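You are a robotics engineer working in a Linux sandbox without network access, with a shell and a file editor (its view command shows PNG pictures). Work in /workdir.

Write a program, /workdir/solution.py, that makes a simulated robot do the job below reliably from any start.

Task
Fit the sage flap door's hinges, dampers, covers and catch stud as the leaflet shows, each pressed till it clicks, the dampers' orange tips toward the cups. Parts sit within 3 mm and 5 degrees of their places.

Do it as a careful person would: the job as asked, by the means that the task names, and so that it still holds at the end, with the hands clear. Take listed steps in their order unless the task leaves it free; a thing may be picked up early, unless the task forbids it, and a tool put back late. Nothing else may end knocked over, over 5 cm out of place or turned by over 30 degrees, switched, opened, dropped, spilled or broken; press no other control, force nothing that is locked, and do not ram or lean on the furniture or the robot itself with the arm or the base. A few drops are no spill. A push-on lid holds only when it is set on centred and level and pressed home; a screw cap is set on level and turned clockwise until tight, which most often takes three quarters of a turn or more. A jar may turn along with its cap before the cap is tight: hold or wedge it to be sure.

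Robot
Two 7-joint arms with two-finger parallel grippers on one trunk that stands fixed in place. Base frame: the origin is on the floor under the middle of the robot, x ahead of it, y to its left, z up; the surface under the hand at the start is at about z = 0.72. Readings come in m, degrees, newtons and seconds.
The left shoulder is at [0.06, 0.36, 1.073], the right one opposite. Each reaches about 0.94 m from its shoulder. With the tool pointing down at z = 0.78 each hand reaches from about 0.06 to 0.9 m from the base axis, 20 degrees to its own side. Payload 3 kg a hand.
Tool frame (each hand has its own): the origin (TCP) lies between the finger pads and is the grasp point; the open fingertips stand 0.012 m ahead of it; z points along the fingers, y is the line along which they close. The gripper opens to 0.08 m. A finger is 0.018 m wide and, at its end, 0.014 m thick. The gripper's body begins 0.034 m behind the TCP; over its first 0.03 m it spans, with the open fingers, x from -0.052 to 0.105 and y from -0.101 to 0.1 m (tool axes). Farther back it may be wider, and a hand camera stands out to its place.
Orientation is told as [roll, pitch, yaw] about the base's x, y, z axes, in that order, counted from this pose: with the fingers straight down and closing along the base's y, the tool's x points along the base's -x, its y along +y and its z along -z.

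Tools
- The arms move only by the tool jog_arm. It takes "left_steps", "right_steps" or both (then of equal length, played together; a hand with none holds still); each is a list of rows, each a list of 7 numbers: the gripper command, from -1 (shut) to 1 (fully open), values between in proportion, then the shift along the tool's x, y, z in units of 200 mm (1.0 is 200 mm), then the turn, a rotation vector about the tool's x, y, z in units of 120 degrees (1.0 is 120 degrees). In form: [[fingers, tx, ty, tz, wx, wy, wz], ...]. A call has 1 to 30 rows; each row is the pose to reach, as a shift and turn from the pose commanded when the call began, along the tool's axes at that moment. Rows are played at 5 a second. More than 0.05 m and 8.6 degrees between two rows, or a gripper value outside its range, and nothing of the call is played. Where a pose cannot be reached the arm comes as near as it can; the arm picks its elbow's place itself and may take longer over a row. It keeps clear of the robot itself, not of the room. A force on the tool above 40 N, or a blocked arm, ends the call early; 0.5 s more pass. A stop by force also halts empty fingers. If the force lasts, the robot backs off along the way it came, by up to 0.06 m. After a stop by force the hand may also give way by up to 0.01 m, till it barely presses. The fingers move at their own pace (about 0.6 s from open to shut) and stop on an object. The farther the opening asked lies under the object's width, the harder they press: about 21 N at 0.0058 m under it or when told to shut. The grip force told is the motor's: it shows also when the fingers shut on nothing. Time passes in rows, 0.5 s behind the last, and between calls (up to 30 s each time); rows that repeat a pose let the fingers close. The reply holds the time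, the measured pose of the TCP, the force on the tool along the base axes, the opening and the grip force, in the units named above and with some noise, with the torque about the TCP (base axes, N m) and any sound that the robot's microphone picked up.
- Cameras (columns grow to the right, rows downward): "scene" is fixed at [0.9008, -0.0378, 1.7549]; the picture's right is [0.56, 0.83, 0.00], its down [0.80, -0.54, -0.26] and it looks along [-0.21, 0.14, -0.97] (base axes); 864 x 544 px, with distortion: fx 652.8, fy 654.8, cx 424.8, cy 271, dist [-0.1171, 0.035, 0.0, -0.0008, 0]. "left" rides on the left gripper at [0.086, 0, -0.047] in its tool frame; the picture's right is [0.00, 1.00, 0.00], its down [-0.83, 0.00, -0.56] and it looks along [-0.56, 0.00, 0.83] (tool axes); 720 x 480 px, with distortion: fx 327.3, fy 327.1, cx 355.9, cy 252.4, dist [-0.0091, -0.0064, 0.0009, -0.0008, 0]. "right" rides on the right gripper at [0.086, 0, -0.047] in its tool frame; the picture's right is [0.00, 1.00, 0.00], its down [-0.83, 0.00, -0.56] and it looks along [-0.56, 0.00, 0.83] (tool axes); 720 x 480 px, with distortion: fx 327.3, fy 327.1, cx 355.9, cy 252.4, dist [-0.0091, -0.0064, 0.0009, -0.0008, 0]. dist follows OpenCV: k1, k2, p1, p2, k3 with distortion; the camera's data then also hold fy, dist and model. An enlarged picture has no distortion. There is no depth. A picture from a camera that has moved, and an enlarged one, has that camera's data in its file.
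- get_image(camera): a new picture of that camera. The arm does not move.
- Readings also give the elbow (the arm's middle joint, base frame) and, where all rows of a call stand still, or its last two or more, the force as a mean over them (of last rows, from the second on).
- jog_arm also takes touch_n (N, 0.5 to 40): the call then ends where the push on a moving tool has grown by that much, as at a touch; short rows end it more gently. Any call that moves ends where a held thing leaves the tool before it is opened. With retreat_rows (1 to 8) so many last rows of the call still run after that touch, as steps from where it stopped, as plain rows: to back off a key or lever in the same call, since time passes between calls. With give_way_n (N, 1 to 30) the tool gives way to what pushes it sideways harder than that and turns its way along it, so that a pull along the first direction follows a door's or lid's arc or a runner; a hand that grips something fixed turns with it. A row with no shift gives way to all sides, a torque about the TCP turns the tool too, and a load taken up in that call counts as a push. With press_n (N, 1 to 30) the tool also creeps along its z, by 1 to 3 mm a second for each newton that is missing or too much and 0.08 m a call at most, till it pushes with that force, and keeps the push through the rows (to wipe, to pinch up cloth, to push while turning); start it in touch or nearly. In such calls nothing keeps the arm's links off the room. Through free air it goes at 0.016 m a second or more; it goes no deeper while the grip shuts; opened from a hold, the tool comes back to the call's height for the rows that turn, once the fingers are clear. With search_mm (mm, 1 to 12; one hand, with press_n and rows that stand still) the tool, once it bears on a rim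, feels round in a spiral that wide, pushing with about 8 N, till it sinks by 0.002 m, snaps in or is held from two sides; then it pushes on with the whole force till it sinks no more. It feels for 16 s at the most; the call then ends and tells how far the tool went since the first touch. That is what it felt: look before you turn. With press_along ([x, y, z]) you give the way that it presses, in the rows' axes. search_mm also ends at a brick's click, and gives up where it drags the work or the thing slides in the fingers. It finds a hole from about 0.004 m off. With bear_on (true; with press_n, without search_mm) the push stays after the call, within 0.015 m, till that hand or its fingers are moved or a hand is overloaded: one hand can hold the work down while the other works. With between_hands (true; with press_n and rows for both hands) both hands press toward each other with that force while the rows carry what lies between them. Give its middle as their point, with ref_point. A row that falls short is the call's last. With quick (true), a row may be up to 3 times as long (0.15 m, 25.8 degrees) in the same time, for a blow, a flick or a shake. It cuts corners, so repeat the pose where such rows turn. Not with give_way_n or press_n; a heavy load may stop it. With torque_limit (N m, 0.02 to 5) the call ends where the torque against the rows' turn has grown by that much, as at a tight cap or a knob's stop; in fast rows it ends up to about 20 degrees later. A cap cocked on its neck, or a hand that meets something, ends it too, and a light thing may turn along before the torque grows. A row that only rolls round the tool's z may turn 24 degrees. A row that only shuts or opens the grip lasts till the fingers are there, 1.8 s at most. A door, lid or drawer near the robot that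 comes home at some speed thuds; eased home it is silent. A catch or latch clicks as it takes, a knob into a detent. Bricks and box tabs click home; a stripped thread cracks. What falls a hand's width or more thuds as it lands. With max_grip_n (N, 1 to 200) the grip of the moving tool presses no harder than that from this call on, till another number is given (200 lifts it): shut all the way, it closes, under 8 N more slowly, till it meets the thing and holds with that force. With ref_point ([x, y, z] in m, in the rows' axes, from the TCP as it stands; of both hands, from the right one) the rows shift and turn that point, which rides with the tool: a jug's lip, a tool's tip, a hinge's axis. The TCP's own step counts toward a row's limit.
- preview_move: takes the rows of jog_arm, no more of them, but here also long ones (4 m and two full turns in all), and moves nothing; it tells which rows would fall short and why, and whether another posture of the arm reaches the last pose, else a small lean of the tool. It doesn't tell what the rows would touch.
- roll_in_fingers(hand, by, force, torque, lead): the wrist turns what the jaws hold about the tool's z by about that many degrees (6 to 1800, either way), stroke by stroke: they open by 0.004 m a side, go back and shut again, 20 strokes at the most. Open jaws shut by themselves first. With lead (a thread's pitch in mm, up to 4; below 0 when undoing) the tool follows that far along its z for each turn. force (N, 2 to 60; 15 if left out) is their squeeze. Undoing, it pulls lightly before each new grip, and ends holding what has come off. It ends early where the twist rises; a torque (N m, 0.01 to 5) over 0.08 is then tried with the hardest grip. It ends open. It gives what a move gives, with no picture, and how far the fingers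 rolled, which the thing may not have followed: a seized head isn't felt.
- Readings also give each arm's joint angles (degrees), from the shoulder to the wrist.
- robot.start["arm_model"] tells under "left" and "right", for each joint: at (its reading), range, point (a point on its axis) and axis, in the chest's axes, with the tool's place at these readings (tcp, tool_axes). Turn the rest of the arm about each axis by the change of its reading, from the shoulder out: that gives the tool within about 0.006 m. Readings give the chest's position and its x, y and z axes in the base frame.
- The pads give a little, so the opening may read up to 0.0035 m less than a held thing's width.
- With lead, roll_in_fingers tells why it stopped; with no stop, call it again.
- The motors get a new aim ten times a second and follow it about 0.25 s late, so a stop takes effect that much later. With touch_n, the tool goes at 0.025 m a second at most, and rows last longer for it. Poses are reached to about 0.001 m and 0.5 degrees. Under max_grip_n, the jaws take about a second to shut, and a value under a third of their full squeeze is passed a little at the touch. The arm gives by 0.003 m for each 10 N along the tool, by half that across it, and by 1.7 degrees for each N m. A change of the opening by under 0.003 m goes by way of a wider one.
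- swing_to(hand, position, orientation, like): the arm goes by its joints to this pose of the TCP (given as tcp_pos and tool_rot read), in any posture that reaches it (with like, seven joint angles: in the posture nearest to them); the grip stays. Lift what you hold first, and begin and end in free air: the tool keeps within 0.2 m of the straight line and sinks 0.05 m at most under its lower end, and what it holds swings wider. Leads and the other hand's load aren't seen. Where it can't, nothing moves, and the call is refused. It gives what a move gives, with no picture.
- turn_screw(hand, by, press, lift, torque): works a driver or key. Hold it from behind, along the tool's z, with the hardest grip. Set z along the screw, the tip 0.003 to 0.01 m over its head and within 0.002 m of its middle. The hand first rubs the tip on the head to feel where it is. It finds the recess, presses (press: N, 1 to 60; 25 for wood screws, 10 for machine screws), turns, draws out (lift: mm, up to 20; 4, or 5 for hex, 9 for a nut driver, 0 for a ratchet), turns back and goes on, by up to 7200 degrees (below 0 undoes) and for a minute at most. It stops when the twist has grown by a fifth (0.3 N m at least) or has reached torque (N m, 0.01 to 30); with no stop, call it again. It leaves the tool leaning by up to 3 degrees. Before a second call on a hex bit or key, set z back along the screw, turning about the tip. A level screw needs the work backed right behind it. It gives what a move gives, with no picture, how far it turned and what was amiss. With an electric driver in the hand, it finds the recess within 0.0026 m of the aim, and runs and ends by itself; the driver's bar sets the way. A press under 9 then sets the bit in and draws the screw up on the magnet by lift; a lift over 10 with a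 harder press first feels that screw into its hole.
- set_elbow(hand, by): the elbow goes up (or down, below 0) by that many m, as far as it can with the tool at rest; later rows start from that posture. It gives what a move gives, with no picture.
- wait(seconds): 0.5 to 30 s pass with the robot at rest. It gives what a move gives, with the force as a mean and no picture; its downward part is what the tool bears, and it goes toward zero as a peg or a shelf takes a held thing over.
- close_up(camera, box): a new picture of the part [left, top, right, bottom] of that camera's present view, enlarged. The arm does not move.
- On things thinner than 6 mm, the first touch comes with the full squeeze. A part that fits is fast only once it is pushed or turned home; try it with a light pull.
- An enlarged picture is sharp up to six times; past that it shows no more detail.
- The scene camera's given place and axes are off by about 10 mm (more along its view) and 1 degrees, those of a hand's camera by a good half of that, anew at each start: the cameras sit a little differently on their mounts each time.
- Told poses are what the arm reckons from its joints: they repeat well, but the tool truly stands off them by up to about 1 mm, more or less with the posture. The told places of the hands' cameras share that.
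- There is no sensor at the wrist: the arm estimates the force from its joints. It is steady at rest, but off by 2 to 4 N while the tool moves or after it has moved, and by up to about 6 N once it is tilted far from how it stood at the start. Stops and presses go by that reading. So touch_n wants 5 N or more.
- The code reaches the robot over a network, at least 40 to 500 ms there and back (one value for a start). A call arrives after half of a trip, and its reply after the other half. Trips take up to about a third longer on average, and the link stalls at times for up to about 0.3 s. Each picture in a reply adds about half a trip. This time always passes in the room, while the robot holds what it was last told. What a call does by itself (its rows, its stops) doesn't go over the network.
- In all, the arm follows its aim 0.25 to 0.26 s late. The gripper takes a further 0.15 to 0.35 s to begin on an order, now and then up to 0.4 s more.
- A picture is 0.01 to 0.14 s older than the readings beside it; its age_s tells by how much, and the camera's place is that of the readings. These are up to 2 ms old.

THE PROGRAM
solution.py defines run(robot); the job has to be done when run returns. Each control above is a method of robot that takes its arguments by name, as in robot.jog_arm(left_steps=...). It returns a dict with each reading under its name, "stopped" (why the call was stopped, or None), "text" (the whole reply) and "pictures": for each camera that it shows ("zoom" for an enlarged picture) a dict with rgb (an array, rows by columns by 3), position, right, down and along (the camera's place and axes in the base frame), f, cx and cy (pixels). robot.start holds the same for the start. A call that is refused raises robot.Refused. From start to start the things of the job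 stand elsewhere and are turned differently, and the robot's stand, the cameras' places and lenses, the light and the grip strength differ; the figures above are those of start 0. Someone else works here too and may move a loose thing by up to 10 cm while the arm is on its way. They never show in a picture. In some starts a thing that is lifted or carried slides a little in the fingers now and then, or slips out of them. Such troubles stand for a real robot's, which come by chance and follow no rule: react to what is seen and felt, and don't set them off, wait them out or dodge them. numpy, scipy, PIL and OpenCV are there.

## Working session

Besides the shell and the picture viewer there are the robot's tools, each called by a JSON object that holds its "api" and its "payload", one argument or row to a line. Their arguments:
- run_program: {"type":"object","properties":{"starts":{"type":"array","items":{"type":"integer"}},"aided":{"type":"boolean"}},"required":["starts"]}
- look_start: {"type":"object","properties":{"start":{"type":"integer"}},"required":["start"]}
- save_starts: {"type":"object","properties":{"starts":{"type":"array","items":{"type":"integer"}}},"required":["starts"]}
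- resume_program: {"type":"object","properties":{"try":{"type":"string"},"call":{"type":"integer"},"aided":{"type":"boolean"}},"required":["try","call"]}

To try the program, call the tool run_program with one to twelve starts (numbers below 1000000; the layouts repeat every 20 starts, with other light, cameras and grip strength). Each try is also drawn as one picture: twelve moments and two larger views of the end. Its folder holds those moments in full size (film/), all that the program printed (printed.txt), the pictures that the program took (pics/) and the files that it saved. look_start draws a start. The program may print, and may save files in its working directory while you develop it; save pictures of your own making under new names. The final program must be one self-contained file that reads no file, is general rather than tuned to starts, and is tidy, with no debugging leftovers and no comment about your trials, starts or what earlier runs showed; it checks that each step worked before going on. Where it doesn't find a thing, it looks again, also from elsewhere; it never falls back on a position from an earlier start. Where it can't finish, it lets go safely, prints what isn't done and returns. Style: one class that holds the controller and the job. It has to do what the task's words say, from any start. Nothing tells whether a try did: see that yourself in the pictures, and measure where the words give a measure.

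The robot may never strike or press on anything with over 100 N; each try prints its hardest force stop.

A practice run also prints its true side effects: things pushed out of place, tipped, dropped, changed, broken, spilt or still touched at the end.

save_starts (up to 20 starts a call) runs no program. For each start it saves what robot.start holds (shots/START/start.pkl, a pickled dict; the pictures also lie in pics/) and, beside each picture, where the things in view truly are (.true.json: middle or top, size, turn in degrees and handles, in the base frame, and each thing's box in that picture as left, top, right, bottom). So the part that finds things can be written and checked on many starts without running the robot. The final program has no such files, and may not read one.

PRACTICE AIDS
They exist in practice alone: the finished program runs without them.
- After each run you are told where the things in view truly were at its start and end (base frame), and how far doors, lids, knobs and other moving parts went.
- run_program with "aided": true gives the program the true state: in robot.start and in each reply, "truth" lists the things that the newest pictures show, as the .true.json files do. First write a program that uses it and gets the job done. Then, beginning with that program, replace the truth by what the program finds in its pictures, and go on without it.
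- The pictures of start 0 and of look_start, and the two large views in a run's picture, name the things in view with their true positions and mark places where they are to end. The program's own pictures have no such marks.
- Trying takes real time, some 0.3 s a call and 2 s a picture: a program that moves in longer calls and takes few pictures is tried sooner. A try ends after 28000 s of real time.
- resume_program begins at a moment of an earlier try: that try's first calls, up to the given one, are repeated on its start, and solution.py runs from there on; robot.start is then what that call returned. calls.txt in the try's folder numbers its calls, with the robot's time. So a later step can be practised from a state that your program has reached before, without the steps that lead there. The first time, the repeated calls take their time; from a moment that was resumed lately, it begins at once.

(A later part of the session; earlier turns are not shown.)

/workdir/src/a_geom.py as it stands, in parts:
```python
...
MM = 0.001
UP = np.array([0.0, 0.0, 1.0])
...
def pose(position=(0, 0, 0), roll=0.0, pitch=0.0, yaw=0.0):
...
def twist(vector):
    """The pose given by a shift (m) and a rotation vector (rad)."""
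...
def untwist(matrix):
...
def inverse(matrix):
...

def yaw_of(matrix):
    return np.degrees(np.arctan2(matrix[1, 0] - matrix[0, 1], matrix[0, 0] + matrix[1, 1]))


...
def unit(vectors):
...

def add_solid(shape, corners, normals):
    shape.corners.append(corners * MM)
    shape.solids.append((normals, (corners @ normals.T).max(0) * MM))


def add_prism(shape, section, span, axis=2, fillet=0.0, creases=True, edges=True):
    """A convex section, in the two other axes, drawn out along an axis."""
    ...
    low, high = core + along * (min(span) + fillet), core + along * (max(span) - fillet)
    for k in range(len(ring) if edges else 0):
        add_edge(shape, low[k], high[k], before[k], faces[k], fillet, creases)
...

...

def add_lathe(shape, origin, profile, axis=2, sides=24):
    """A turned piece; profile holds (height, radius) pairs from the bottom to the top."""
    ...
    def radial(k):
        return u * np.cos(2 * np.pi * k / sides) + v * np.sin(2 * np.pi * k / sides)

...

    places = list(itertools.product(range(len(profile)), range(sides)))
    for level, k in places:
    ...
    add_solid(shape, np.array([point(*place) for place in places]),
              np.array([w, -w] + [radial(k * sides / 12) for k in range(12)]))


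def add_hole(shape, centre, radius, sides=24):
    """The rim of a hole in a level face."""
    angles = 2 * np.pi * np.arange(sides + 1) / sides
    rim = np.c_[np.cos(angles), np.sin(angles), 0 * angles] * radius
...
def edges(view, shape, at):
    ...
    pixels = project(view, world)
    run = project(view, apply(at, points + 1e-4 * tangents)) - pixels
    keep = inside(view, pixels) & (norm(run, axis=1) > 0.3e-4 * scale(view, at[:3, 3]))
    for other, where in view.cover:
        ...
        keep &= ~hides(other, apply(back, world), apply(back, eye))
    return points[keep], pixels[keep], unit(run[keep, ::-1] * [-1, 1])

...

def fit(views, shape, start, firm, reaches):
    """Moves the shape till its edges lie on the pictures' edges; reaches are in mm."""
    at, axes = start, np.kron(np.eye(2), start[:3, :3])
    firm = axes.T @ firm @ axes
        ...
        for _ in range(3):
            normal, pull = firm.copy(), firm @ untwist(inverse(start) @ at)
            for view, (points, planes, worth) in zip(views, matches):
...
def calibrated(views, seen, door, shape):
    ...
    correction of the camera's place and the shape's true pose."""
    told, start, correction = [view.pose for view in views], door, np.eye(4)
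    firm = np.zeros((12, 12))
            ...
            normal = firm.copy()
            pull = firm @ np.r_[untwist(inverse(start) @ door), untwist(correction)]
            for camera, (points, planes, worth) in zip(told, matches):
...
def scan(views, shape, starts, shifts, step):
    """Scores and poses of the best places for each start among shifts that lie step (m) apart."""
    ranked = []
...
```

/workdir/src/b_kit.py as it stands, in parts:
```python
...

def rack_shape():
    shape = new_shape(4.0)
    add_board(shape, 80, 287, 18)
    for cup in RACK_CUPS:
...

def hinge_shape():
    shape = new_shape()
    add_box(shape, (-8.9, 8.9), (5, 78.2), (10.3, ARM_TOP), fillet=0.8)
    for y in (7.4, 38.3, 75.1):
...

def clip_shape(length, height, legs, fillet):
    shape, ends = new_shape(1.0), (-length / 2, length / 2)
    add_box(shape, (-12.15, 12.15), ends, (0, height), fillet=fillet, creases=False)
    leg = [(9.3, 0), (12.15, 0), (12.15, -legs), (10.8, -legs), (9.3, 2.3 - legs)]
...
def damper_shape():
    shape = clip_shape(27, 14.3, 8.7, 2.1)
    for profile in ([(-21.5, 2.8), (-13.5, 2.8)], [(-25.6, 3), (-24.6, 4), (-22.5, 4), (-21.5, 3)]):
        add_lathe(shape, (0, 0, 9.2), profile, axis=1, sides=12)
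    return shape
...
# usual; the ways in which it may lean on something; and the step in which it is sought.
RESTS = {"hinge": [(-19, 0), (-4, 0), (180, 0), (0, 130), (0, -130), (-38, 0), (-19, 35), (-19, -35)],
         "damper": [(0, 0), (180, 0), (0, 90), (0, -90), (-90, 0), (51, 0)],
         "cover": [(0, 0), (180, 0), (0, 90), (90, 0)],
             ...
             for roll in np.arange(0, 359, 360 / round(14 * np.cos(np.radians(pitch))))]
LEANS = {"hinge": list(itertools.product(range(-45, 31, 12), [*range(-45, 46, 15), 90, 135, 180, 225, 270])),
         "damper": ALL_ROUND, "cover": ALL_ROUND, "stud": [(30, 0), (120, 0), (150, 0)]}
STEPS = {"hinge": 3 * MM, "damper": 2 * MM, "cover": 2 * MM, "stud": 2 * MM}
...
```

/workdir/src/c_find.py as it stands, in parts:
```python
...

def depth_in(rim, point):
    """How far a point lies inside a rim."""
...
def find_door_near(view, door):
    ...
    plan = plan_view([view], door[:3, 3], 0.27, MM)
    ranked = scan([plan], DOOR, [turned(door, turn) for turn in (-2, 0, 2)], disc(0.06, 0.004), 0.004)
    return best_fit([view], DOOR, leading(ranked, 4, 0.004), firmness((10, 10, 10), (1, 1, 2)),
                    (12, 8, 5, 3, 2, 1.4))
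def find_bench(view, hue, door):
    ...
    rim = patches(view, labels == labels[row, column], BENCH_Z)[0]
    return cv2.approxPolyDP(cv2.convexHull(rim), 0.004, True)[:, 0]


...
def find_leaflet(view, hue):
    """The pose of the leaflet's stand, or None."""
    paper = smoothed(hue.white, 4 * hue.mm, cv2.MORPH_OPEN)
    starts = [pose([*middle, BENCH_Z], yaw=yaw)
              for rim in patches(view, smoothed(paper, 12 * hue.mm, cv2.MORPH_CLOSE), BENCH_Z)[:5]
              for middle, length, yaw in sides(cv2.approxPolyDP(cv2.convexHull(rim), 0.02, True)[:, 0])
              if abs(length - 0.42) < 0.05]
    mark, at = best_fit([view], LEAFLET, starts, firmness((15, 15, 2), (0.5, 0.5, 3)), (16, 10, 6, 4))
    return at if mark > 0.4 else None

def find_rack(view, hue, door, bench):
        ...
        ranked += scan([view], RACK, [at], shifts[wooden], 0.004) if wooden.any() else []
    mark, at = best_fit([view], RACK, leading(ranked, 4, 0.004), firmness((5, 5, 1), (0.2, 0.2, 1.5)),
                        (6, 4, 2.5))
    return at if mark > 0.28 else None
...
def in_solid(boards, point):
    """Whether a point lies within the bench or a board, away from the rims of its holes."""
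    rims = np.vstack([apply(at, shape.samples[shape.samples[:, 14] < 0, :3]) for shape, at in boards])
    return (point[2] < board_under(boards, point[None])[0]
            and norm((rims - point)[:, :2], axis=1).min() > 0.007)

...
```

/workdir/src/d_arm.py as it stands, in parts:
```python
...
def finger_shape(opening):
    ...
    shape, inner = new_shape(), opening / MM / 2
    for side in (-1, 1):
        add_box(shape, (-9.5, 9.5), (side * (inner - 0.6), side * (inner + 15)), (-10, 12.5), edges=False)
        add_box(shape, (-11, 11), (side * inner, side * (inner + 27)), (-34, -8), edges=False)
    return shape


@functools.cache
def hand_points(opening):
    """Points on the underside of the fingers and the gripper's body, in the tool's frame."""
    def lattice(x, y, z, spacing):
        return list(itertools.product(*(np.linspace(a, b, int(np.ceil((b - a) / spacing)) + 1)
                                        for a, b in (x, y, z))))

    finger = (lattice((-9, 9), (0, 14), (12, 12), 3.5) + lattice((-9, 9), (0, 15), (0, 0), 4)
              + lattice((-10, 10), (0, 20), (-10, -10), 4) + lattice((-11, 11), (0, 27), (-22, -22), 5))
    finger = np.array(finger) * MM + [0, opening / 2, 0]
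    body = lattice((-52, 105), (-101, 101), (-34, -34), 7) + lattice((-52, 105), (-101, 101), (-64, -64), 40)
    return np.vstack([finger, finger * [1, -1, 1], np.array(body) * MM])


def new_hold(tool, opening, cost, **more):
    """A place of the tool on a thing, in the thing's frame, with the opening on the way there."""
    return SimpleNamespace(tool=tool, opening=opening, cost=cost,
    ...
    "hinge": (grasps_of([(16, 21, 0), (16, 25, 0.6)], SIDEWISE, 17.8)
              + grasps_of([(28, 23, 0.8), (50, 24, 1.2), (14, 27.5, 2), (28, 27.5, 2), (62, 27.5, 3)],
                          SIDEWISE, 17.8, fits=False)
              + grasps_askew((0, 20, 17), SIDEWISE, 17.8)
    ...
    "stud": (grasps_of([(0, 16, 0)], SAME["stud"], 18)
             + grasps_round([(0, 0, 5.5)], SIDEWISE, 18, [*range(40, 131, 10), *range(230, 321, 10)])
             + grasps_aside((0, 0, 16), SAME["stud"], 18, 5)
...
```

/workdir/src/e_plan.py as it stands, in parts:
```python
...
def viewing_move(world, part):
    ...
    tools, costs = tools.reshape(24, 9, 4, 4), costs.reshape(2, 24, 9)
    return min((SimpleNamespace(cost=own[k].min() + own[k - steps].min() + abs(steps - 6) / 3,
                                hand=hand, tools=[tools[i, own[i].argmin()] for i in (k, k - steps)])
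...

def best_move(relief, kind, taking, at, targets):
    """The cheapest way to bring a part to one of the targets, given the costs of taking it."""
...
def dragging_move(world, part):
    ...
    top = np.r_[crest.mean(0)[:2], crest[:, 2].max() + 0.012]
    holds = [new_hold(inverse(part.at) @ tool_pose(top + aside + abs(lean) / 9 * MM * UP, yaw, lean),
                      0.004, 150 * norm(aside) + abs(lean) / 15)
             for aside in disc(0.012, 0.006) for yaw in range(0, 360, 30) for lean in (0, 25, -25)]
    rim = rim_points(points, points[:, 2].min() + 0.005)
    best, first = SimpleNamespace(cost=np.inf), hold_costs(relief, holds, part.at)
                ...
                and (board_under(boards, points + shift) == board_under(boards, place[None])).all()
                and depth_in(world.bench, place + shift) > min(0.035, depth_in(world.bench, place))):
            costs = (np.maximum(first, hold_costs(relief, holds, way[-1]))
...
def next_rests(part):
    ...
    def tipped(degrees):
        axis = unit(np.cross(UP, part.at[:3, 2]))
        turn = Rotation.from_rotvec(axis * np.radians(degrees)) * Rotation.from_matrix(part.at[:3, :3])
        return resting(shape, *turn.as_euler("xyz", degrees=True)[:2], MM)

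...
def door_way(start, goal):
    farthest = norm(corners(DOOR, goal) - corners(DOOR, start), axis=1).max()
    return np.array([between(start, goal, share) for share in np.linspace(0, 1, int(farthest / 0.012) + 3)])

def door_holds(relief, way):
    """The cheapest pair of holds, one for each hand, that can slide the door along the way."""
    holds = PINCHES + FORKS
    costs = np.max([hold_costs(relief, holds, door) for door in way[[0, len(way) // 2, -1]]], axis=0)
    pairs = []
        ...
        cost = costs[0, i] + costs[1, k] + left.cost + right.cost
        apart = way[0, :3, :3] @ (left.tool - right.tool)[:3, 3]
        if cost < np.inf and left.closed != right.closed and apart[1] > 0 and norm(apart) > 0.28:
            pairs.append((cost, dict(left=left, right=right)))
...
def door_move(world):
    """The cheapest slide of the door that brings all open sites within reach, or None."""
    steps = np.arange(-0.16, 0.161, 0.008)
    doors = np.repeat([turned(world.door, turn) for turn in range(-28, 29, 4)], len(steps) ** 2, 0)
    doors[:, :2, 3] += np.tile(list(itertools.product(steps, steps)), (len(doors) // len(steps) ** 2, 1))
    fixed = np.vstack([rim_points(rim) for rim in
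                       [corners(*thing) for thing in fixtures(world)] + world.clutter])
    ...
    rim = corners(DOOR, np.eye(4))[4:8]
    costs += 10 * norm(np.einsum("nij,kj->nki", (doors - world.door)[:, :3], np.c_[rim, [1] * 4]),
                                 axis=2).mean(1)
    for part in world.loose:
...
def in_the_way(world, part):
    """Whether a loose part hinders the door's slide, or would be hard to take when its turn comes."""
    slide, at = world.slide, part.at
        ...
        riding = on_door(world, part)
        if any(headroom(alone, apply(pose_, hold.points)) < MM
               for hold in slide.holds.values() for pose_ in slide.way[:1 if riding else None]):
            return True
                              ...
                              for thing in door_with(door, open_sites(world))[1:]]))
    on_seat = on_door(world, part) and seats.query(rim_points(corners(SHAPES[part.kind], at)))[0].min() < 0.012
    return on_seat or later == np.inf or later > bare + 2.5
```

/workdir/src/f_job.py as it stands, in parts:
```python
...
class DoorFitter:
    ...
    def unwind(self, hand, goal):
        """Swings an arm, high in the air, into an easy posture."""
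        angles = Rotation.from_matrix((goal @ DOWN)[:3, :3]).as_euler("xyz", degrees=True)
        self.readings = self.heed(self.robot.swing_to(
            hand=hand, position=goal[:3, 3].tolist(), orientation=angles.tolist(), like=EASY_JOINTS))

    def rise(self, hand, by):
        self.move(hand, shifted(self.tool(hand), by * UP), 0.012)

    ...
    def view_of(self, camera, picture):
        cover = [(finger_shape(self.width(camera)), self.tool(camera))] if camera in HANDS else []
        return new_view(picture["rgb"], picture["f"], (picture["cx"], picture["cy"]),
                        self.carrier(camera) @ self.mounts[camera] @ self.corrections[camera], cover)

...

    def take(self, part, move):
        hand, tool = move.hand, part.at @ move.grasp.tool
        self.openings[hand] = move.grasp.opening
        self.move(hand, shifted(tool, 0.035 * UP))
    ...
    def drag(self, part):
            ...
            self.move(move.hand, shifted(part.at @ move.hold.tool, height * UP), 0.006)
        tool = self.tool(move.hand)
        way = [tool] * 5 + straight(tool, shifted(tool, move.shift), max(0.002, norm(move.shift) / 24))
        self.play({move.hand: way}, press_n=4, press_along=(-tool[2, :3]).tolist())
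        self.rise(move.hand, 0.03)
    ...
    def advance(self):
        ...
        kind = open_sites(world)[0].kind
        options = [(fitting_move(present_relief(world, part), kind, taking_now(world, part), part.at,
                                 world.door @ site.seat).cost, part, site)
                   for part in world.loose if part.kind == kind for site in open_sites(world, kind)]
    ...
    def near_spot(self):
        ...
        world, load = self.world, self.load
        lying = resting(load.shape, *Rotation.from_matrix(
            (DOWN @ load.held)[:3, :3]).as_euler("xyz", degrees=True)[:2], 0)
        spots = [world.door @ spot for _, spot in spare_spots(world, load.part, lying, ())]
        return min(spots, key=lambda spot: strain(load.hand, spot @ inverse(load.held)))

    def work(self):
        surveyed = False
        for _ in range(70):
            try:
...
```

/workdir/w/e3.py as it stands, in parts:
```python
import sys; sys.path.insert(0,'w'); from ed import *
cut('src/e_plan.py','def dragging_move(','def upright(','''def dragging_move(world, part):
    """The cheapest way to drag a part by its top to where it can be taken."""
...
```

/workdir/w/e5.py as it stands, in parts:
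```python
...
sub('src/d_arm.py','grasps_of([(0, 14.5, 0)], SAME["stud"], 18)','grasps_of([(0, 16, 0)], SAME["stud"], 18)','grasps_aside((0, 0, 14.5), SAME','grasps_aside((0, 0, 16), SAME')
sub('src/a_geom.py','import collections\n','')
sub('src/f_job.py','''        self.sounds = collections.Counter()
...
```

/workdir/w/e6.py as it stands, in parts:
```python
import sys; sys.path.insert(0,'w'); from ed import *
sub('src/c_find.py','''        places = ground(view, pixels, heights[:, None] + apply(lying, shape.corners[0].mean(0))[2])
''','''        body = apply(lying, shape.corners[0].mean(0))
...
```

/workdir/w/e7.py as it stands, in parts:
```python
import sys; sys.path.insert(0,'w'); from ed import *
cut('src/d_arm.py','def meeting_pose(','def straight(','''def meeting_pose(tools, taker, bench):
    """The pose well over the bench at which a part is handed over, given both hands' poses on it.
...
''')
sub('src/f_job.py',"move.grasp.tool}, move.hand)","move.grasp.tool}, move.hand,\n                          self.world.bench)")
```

```bash
cd /workdir && cp -r src old/src_0540 && sed -i 's/\bstarts\b/guesses/g' src/*.py && cat > w/e8.py <<'EOF'
import sys,re; sys.path.insert(0,'w'); from ed import *
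A,B,C,D,E,F=['src/'+f for f in ('a_geom.py','b_kit.py','c_find.py','d_arm.py','e_plan.py','f_job.py')]
sub(A,'''def add_solid(shape, corners, normals):
    shape.corners.append(corners * MM)
    shape.solids.append((normals, (corners @ normals.T).max(0) * MM))''','''def add_solid(shape, vertices, normals):
    shape.corners.append(vertices * MM)
    shape.solids.append((normals, (vertices @ normals.T).max(0) * MM))''',
'creases=True, edges=True)','creases=True, outlined=True)','len(ring) if edges else 0','len(ring) if outlined else 0',
'axis=2, sides=24):','axis=2, facets=24):','return u * np.cos(2 * np.pi * k / sides) + v * np.sin(2 * np.pi * k / sides)','return u * np.cos(2 * np.pi * k / facets) + v * np.sin(2 * np.pi * k / facets)',
'range(sides)))','range(facets)))','radial(k * sides / 12)','radial(k * facets / 12)','radius, sides=24):','radius, facets=24):','np.arange(sides + 1) / sides','np.arange(facets + 1) / facets',
'    run = project(view, apply(at, points + 1e-4','    along = project(view, apply(at, points + 1e-4','(norm(run, axis=1)','(norm(along, axis=1)','unit(run[keep','unit(along[keep',
'def fit(views, shape, start, firm, reaches):','def fit(views, shape, guess, firm, reaches):','at, axes = start, np.kron(np.eye(2), start[:3, :3])','at, axes = guess, np.kron(np.eye(2), guess[:3, :3])',
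'firm @ untwist(inverse(start) @ at)','firm @ untwist(inverse(guess) @ at)','told, start, correction','told, guess, correction','untwist(inverse(start) @ door)','untwist(inverse(guess) @ door)',
'for each start among','for each guess among','[fit(views, shape, start, firm, reaches) for start in guesses]','[fit(views, shape, guess, firm, reaches) for guess in guesses]')
for f in (B,D):
    s=open(f).read(); open(f,'w').write(s.replace('edges=False','outlined=False').replace('sides=1','facets=1'))
sub(B,'''RESTS = {"hinge": [(-19, 0), (-4, 0), (180, 0), (0, 130), (0, -130), (-38, 0), (-19, 35), (-19, -35)],''','''RESTS = {"hinge": [(-19, 0), (-4, 0), (180, 0), (0, 130), (0, -130), (-38, 0),
                   (-19, 35), (-19, -35)],''',
'''LEANS = {"hinge": list(itertools.product(range(-45, 31, 12), [*range(-45, 46, 15), 90, 135, 180, 225, 270])),''','''LEANS = {"hinge": list(itertools.product(range(-45, 31, 12),
                                         [*range(-45, 46, 15), *range(90, 271, 45)])),''',
'''    for profile in ([(-21.5, 2.8), (-13.5, 2.8)], [(-25.6, 3), (-24.6, 4), (-22.5, 4), (-21.5, 3)]):
''','''    rod, tip = [(-21.5, 2.8), (-13.5, 2.8)], [(-25.6, 3), (-24.6, 4), (-22.5, 4), (-21.5, 3)]
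    for profile in (rod, tip):
''','''    add_prism(shape, [(0, 0), (306, 0), (265, 147), (0, 3)], (-210, 210), axis=0, outlined=False)''','''    wedge = [(0, 0), (306, 0), (265, 147), (0, 3)]
    add_prism(shape, wedge, (-210, 210), axis=0, outlined=False)''',
'def hinge_shape():\n','def hinge_shape():\n    """The arm with its three ribs, two wings with their dowels, the cup and the knuckle."""\n',
'def clip_shape(length, height, legs, fillet):\n','def clip_shape(length, height, legs, fillet):\n    """A body with two legs that straddle a hinge\'s arm."""\n',
'def rack_shape():\n','def rack_shape():\n    """The board that holds the hinges, with a rest for each one\'s arm."""\n')
sub(C,'''    ranked = scan([plan], DOOR, [turned(door, turn) for turn in (-2, 0, 2)], disc(0.06, 0.004), 0.004)
''','''    guesses = [turned(door, turn) for turn in (-2, 0, 2)]
    ranked = scan([plan], DOOR, guesses, disc(0.06, 0.004), 0.004)
''','''    return cv2.approxPolyDP(cv2.convexHull(rim), 0.004, True)[:, 0]
''','''    return polygon(rim, 0.004)
''','''def depth_in(rim, point):''','''def polygon(rim, tolerance):
    """The corners of a convex figure that keeps within tolerance (m) of a rim's hull."""
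    return cv2.approxPolyDP(cv2.convexHull(rim), tolerance, True)[:, 0]


def depth_in(rim, point):''','''    mark, at = best_fit([view], RACK, leading(ranked, 4, 0.004), firmness((5, 5, 1), (0.2, 0.2, 1.5)),
                        (6, 4, 2.5))''','''    mark, at = best_fit([view], RACK, leading(ranked, 4, 0.004),
                        firmness((5, 5, 1), (0.2, 0.2, 1.5)), (6, 4, 2.5))''',
'''    rims = np.vstack([apply(at, shape.samples[shape.samples[:, 14] < 0, :3]) for shape, at in boards])
''','''    rims = np.vstack([apply(at, shape.samples[shape.samples[:, 14] < 0, :3])
                      for shape, at in boards])
''','''    for start in guesses:
        at = fit([crop(view, corners(shape, start), 0.012)], shape, start,''','''    for guess in guesses:
        at = fit([crop(view, corners(shape, guess), 0.012)], shape, guess,''',
'''merged(door_with(np.eye(4), done)), guesses,''','''merged(door_with(np.eye(4), done)), guesses,''')
cut(C,'    paper = smoothed(hue.white','    return at if mark > 0.4 else None','''    paper = smoothed(hue.white, 4 * hue.mm, cv2.MORPH_OPEN)
    rims = patches(view, smoothed(paper, 12 * hue.mm, cv2.MORPH_CLOSE), BENCH_Z)
    guesses = [pose([*middle, BENCH_Z], yaw=yaw) for rim in rims[:5]
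               for middle, length, yaw in sides(polygon(rim, 0.02)) if abs(length - 0.42) < 0.05]
    mark, at = best_fit([view], LEAFLET, guesses, firmness((15, 15, 2), (0.5, 0.5, 3)),
                        (16, 10, 6, 4))
''')
cut(D,'    for side in (-1, 1):\n        add_box(shape, (-9.5','def new_hold(','''    for side in (-1, 1):
        pad, root = (inner - 0.6, inner + 15), (inner, inner + 27)
        add_box(shape, (-9.5, 9.5), np.multiply(side, pad), (-10, 12.5), outlined=False)
        add_box(shape, (-11, 11), np.multiply(side, root), (-34, -8), outlined=False)
    return shape


@functools.cache
def hand_points(opening):
    """Points on the underside of the fingers and the gripper's body, in the tool's frame."""
    def lattice(x, y, z, spacing):
        lines = (np.linspace(a, b, int(np.ceil((b - a) / spacing)) + 1) for a, b in (x, y))
        return np.array(list(itertools.product(*lines, [z]))) * MM

    finger = np.vstack([lattice((-9, 9), (0, 14), 12, 3.5), lattice((-9, 9), (0, 15), 0, 4),
                        lattice((-10, 10), (0, 20), -10, 4), lattice((-11, 11), (0, 27), -22, 5)])
    finger[:, 1] += opening / 2
    body = [lattice((-52, 105), (-101, 101), z, spacing) for z, spacing in ((-34, 7), (-64, 40))]
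    return np.vstack([finger, finger * [1, -1, 1], *body])


''')
sub(D,'''              + grasps_of([(28, 23, 0.8), (50, 24, 1.2), (14, 27.5, 2), (28, 27.5, 2), (62, 27.5, 3)],
                          SIDEWISE, 17.8, fits=False)''','''              + grasps_of([(28, 23, 0.8), (50, 24, 1.2), (14, 27.5, 2), (28, 27.5, 2),
                           (62, 27.5, 3)], SIDEWISE, 17.8, fits=False)''',
'''             + grasps_round([(0, 0, 5.5)], SIDEWISE, 18, [*range(40, 131, 10), *range(230, 321, 10)])''','''             + grasps_round([(0, 0, 5.5)], SIDEWISE, 18, range(40, 131, 10))
             + grasps_round([(0, 0, 5.5)], SIDEWISE, 18, range(230, 321, 10))''')
cut(E,'    return min((SimpleNamespace(cost=own[k].min()','def best_move(','''    pairs = [SimpleNamespace(cost=own[k].min() + own[k - steps].min() + abs(steps - 6) / 3,
                             hand=hand, tools=[tools[i, own[i].argmin()] for i in (k, k - steps)])
             for hand, own in zip(HANDS, costs) for k in range(24) for steps in range(3, 9)]
    return min(pairs, key=lambda move: move.cost)


''')
cut(E,'    holds = [new_hold(inverse(part.at) @ tool_pose(top + aside + abs','    rim = rim_points(points, points[:, 2].min()','''    back, depth = inverse(part.at), min(0.035, depth_in(world.bench, place))
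    holds = [new_hold(back @ tool_pose(top + aside + abs(lean) / 9 * MM * UP, yaw, lean), 0.004,
                      150 * norm(aside) + abs(lean) / 15)
             for aside in disc(0.012, 0.006) for yaw in range(0, 360, 30) for lean in (0, 25, -25)]
''')
sub(E,'place + shift) > min(0.035, depth_in(world.bench, place))):','place + shift) > depth):',
'''        turn = Rotation.from_rotvec(axis * np.radians(degrees)) * Rotation.from_matrix(part.at[:3, :3])
        return resting(shape, *turn.as_euler("xyz", degrees=True)[:2], MM)''','''        at = twist(np.r_[0, 0, 0, axis * np.radians(degrees)]) @ part.at
        return resting(shape, *angles_of(at)[:2], MM)''',
'''    return np.array([between(start, goal, share) for share in np.linspace(0, 1, int(farthest / 0.012) + 3)])''','''    shares = np.linspace(0, 1, int(farthest / 0.012) + 3)
    return np.array([between(start, goal, share) for share in shares])''',
'''    holds = PINCHES + FORKS
    costs = np.max([hold_costs(relief, holds, door) for door in way[[0, len(way) // 2, -1]]], axis=0)''','''    holds, doors = PINCHES + FORKS, way[[0, len(way) // 2, -1]]
    costs = np.max([hold_costs(relief, holds, door) for door in doors], axis=0)''',
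'''        apart = way[0, :3, :3] @ (left.tool - right.tool)[:3, 3]
        if cost < np.inf and left.closed != right.closed and apart[1] > 0 and norm(apart) > 0.28:''','''        span = way[0, :3, :3] @ (left.tool - right.tool)[:3, 3]
        if cost < np.inf and left.closed != right.closed and span[1] > 0 and norm(span) > 0.28:''',
'''    steps = np.arange(-0.16, 0.161, 0.008)
    doors = np.repeat([turned(world.door, turn) for turn in range(-28, 29, 4)], len(steps) ** 2, 0)
    doors[:, :2, 3] += np.tile(list(itertools.product(steps, steps)), (len(doors) // len(steps) ** 2, 1))
''','''    turns = [turned(world.door, turn) for turn in range(-28, 29, 4)]
    shifts = list(itertools.product(np.arange(-0.16, 0.161, 0.008), repeat=2))
    doors = np.repeat(turns, len(shifts), axis=0)
    doors[:, :2, 3] += np.tile(shifts, (len(turns), 1))
''','''    costs += 10 * norm(np.einsum("nij,kj->nki", (doors - world.door)[:, :3], np.c_[rim, [1] * 4]),
                                 axis=2).mean(1)''','''    costs += 10 * norm((doors - world.door) @ np.c_[rim, [1] * 4].T, axis=1).mean(1)''',
'''    """Whether a loose part hinders the door's slide, or would be hard to take when its turn comes."""''','''    """Whether a loose part hinders the door's slide or another part, or would be hard to take
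    when its turn comes."""''',
'''        if any(headroom(alone, apply(pose_, hold.points)) < MM
               for hold in slide.holds.values() for pose_ in slide.way[:1 if riding else None]):''','''        if any(headroom(alone, apply(stage, hold.points)) < MM
               for hold in slide.holds.values() for stage in slide.way[:1 if riding else None]):''',
'''    on_seat = on_door(world, part) and seats.query(rim_points(corners(SHAPES[part.kind], at)))[0].min() < 0.012
    return on_seat or later == np.inf or later > bare + 2.5''','''    room = seats.query(rim_points(corners(SHAPES[part.kind], at)))[0].min()
    return (on_door(world, part) and room < 0.012) or later == np.inf or later > bare + 2.5''')
sub(A,'def yaw_of(matrix):','''def angles_of(matrix):
    """Roll, pitch and yaw in degrees."""
    return Rotation.from_matrix(matrix[:3, :3]).as_euler("xyz", degrees=True)


def yaw_of(matrix):''')
cut(F,'        angles = Rotation.from_matrix((goal @ DOWN)','    def rise(','''        self.readings = self.heed(self.robot.swing_to(
            hand=hand, position=goal[:3, 3].tolist(), orientation=angles_of(goal @ DOWN).tolist(),
            like=EASY_JOINTS))

''')
sub(F,'''        return new_view(picture["rgb"], picture["f"], (picture["cx"], picture["cy"]),
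                        self.carrier(camera) @ self.mounts[camera] @ self.corrections[camera], cover)''','''        at = self.carrier(camera) @ self.mounts[camera] @ self.corrections[camera]
        return new_view(picture["rgb"], picture["f"], (picture["cx"], picture["cy"]), at, cover)''',
'''        tool = self.tool(move.hand)
        way = [tool] * 5 + straight(tool, shifted(tool, move.shift), max(0.002, norm(move.shift) / 24))
''','''        tool, step = self.tool(move.hand), max(0.002, norm(move.shift) / 24)
        way = [tool] * 5 + straight(tool, shifted(tool, move.shift), step)
''','''        options = [(fitting_move(present_relief(world, part), kind, taking_now(world, part), part.at,
                                 world.door @ site.seat).cost, part, site)''','''        options = [(fitting_move(present_relief(world, part), kind, taking_now(world, part),
                                 part.at, world.door @ site.seat).cost, part, site)''',
'''        lying = resting(load.shape, *Rotation.from_matrix(
            (DOWN @ load.held)[:3, :3]).as_euler("xyz", degrees=True)[:2], 0)
''','''        lying = resting(load.shape, *angles_of(DOWN @ load.held)[:2], 0)
''','''    def take(self, part, move):
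''','''    def take(self, part, move):
        """Comes down round a part, grips it and lifts it."""
''','''    def work(self):
''','''    def work(self):
        """Does the job step by step, and tells at the end what isn't done."""
''')
EOF
python3 w/e8.py; awk 'length>100{print FILENAME":"FNR": "$0}' src/*.py; grep -n -A2 "guesses = \[\|guesses += \|\.\.\. " src/c_find.py | head -80; sed -n '/def advance/,$p' src/f_job.py
```

```text
93:            guesses = [pose([*middle, DOOR_Z], yaw=yaw + turn) for turn in (0, 180)]
94-            mark, at = best_fit([crop(view, corners(DOOR, guesses[0]), 0.07)],
95-                                merged(door_with(np.eye(4), done)), guesses,
--
110:    guesses = [turned(door, turn) for turn in (-2, 0, 2)]
111-    ranked = scan([plan], DOOR, guesses, disc(0.06, 0.004), 0.004)
112-    return best_fit([view], DOOR, leading(ranked, 4, 0.004), firmness((10, 10, 10), (1, 1, 2)),
--
136:    guesses = [pose([*middle, BENCH_Z], yaw=yaw) for rim in rims[:5]
137-               for middle, length, yaw in sides(polygon(rim, 0.02)) if abs(length - 0.42) < 0.05]
138-    mark, at = best_fit([view], LEAFLET, guesses, firmness((15, 15, 2), (0.5, 0.5, 3)),
--
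253:    guesses = [world.door @ site.seat @ pose(3 * MM * UP) for site in open_sites(world, kind)]
254:    guesses += [part.at for part in world.earlier if part.kind == kind]
255-    if kind == "hinge" and world.rack is not None:
256:        guesses += [world.rack @ pose(cup * MM) for cup in RACK_CUPS]
257-    heights = board_under(boards[:1 if kind == "hinge" else 2], ground(view, pixels, DOOR_Z + 0.01))
258-    for rest in rests:
--
271:        guesses += leading(ranked, 20 if rest == RESTS[kind][0] else 8, step)
272-    found = []
273-    for guess in guesses:
--
296:        guesses = [pose(place, yaw=yaw) @ resting(shape, *rest, 0)
297-                  for rest in rests for yaw in yaws_of(kind, rest, 15)]
298:        guesses = [part.at] + leading(scan(views, shape, guesses, shifts, step), count, step)
299-        mark, at = best_fit(covered, shape, guesses, firmness((6, 6, 8), (10, 10, 10)),
300-                            (5, 3.5, 2.5, 1.8, 1.3, 1))
    def advance(self):
        """Does the next thing that the job needs."""
        world = self.world
        if not world.slide and site_strain(world.door, open_sites(world)) == np.inf:
            world.slide = door_move(world)
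            require(world.slide, "the door can't be brought within reach")
        movable = [part for part in world.loose if taking_now(world, part).min() < np.inf]
        for part in movable:
            if not part.set_aside and in_the_way(world, part):
                return self.set_aside(part)
        if world.slide:
            return self.slide_door()
        kind = open_sites(world)[0].kind
        options = [(fitting_move(present_relief(world, part), kind, taking_now(world, part),
                                 part.at, world.door @ site.seat).cost, part, site)
                   for part in world.loose if part.kind == kind for site in open_sites(world, kind)]
        require(options, f"no {kind} is found")
        cost, part, site = min(options, key=lambda option: option[0])
        if cost < np.inf:
            return self.fit_part(part, site)
        for other in sorted(movable, key=lambda other: other is not part):
            if taking_now(world, part, other).min() < np.inf:
                require(not other.set_aside, f"the {kind} can't be brought to its place")
                return self.set_aside(other)
        return self.drag(part)

    def recover(self):
        """Gets the empty hands clear and puts back what is held."""
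        self.world.failures.append(self.aim)
        for hand in HANDS:
            with contextlib.suppress(*self.troubles):
                if self.tool(hand)[2, 3] < 1.03 and not (self.load and self.load.hand == hand):
                    self.back_off(hand)
        for attempt in range(3):
            with contextlib.suppress(*self.troubles):
                if self.load:
                    hand, at = self.load.hand, self.load.part.at
                    self.park(*[OTHER[hand], hand][:1 + attempt])
                    self.put_down(at if attempt < 2 else self.near_spot())

    def near_spot(self):
        """A pose for the held part on the door, as near to its arm as there is room."""
        world, load = self.world, self.load
        lying = resting(load.shape, *angles_of(DOWN @ load.held)[:2], 0)
        spots = [world.door @ spot for _, spot in spare_spots(world, load.part, lying, ())]
        return min(spots, key=lambda spot: strain(load.hand, spot @ inverse(load.held)))

    def work(self):
        """Does the job step by step, and tells at the end what isn't done."""
        surveyed = False
        for _ in range(70):
            try:
                if self.world.door is None:
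                    self.calibrate()
                elif not surveyed:
                    self.survey()
                    surveyed = True
                elif self.clicks < len(self.world.done):
                    self.inspect()
                elif open_sites(self.world):
                    self.advance()
                else:
                    break
            except self.troubles as trouble:
                print(f"Setback: {trouble}.")
                self.recover()
                surveyed = False
        with contextlib.suppress(*self.troubles):
            self.park(*HANDS)
        left = ", ".join(site.name for site in open_sites(self.world))
        print(f"Not done: {left}." if left else "All parts are fitted.")


def run(robot):
    DoorFitter(robot).work()
```

```bash
cd /workdir; cat build.sh; wc -l src/*.py; ls runs | tail -5; ls w
```

```text
#!/bin/bash
cd /workdir; if [ "$1" = final ]; then cat src/[a-f]_*.py > solution.py; else cat src/[a-f]_*.py w/hooks.py $2 > solution.py; fi; python3 -m py_compile solution.py
   525 src/a_geom.py
   131 src/b_kit.py
   345 src/c_find.py
   175 src/d_arm.py
   357 src/e_plan.py
   603 src/f_job.py
  2136 total
029_start184
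029_start185
029_start186
029_start188
029_start189
a.png
b.png
c.png
cal0.py
cal0_left.npy
cal0_right.npy
core0.py
dd.py
dev.py
dv_023_start121_left.jpg
dv_023_start121_scene.jpg
dv_023_start124_left.jpg
dv_023_start124_scene.jpg
dv_023_start129_left.jpg
dv_023_start129_scene.jpg
dv_023_start131_left.jpg
dv_023_start131_scene.jpg
dv_023_start134_left.jpg
dv_023_start134_scene.jpg
dv_023_start137_left.jpg
dv_023_start137_scene.jpg
e1.py
e2.py
e3.py
e4.py
e5.py
e6.py
e7.py
e8.py
ed.py
geo1.py
hooks.py
lg.sh
lib0.py
m0.png
m1.png
m2.png
m3.png
m4.png
mont.py
o1.txt
o2.txt
off.py
reach.py
show.py
sv_014_start40.jpg
sv_014_start42.jpg
sv_014_start45.jpg
sv_014_start47.jpg
sv_014_start51.jpg
sv_014_start56.jpg
sv_016_start46.jpg
sv_016_start48.jpg
sv_016_start60.jpg
sv_016_start62.jpg
sv_016_start65.jpg
sv_016_start76.jpg
sv_017_start5.jpg
sv_018_start1.jpg
sv_018_start3.jpg
sv_019_start81.jpg
sv_019_start83.jpg
sv_019_start84.jpg
sv_019_start85.jpg
sv_019_start87.jpg
sv_019_start89.jpg
sv_start0.jpg
sv_start1.jpg
sv_start10.jpg
sv_start11.jpg
sv_start12.jpg
sv_start13.jpg
sv_start14.jpg
sv_start15.jpg
sv_start16.jpg
sv_start17.jpg
sv_start18.jpg
sv_start19.jpg
sv_start2.jpg
sv_start3.jpg
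sv_start4.jpg
sv_start5.jpg
sv_start6.jpg
sv_start7.jpg
sv_start8.jpg
sv_start9.jpg
t1.py
t10.py
t11.out
t11.py
t12.py
t13.py
t14.py
t15.py
t16.py
t17.py
t2.py
t3.py
t4.py
t5.py
t6.py
t7.py
t8.py
t9.py
v1.py
v2.py
x1.py
x2.py
x3.py
x4.py
x5.py
x6.py
```

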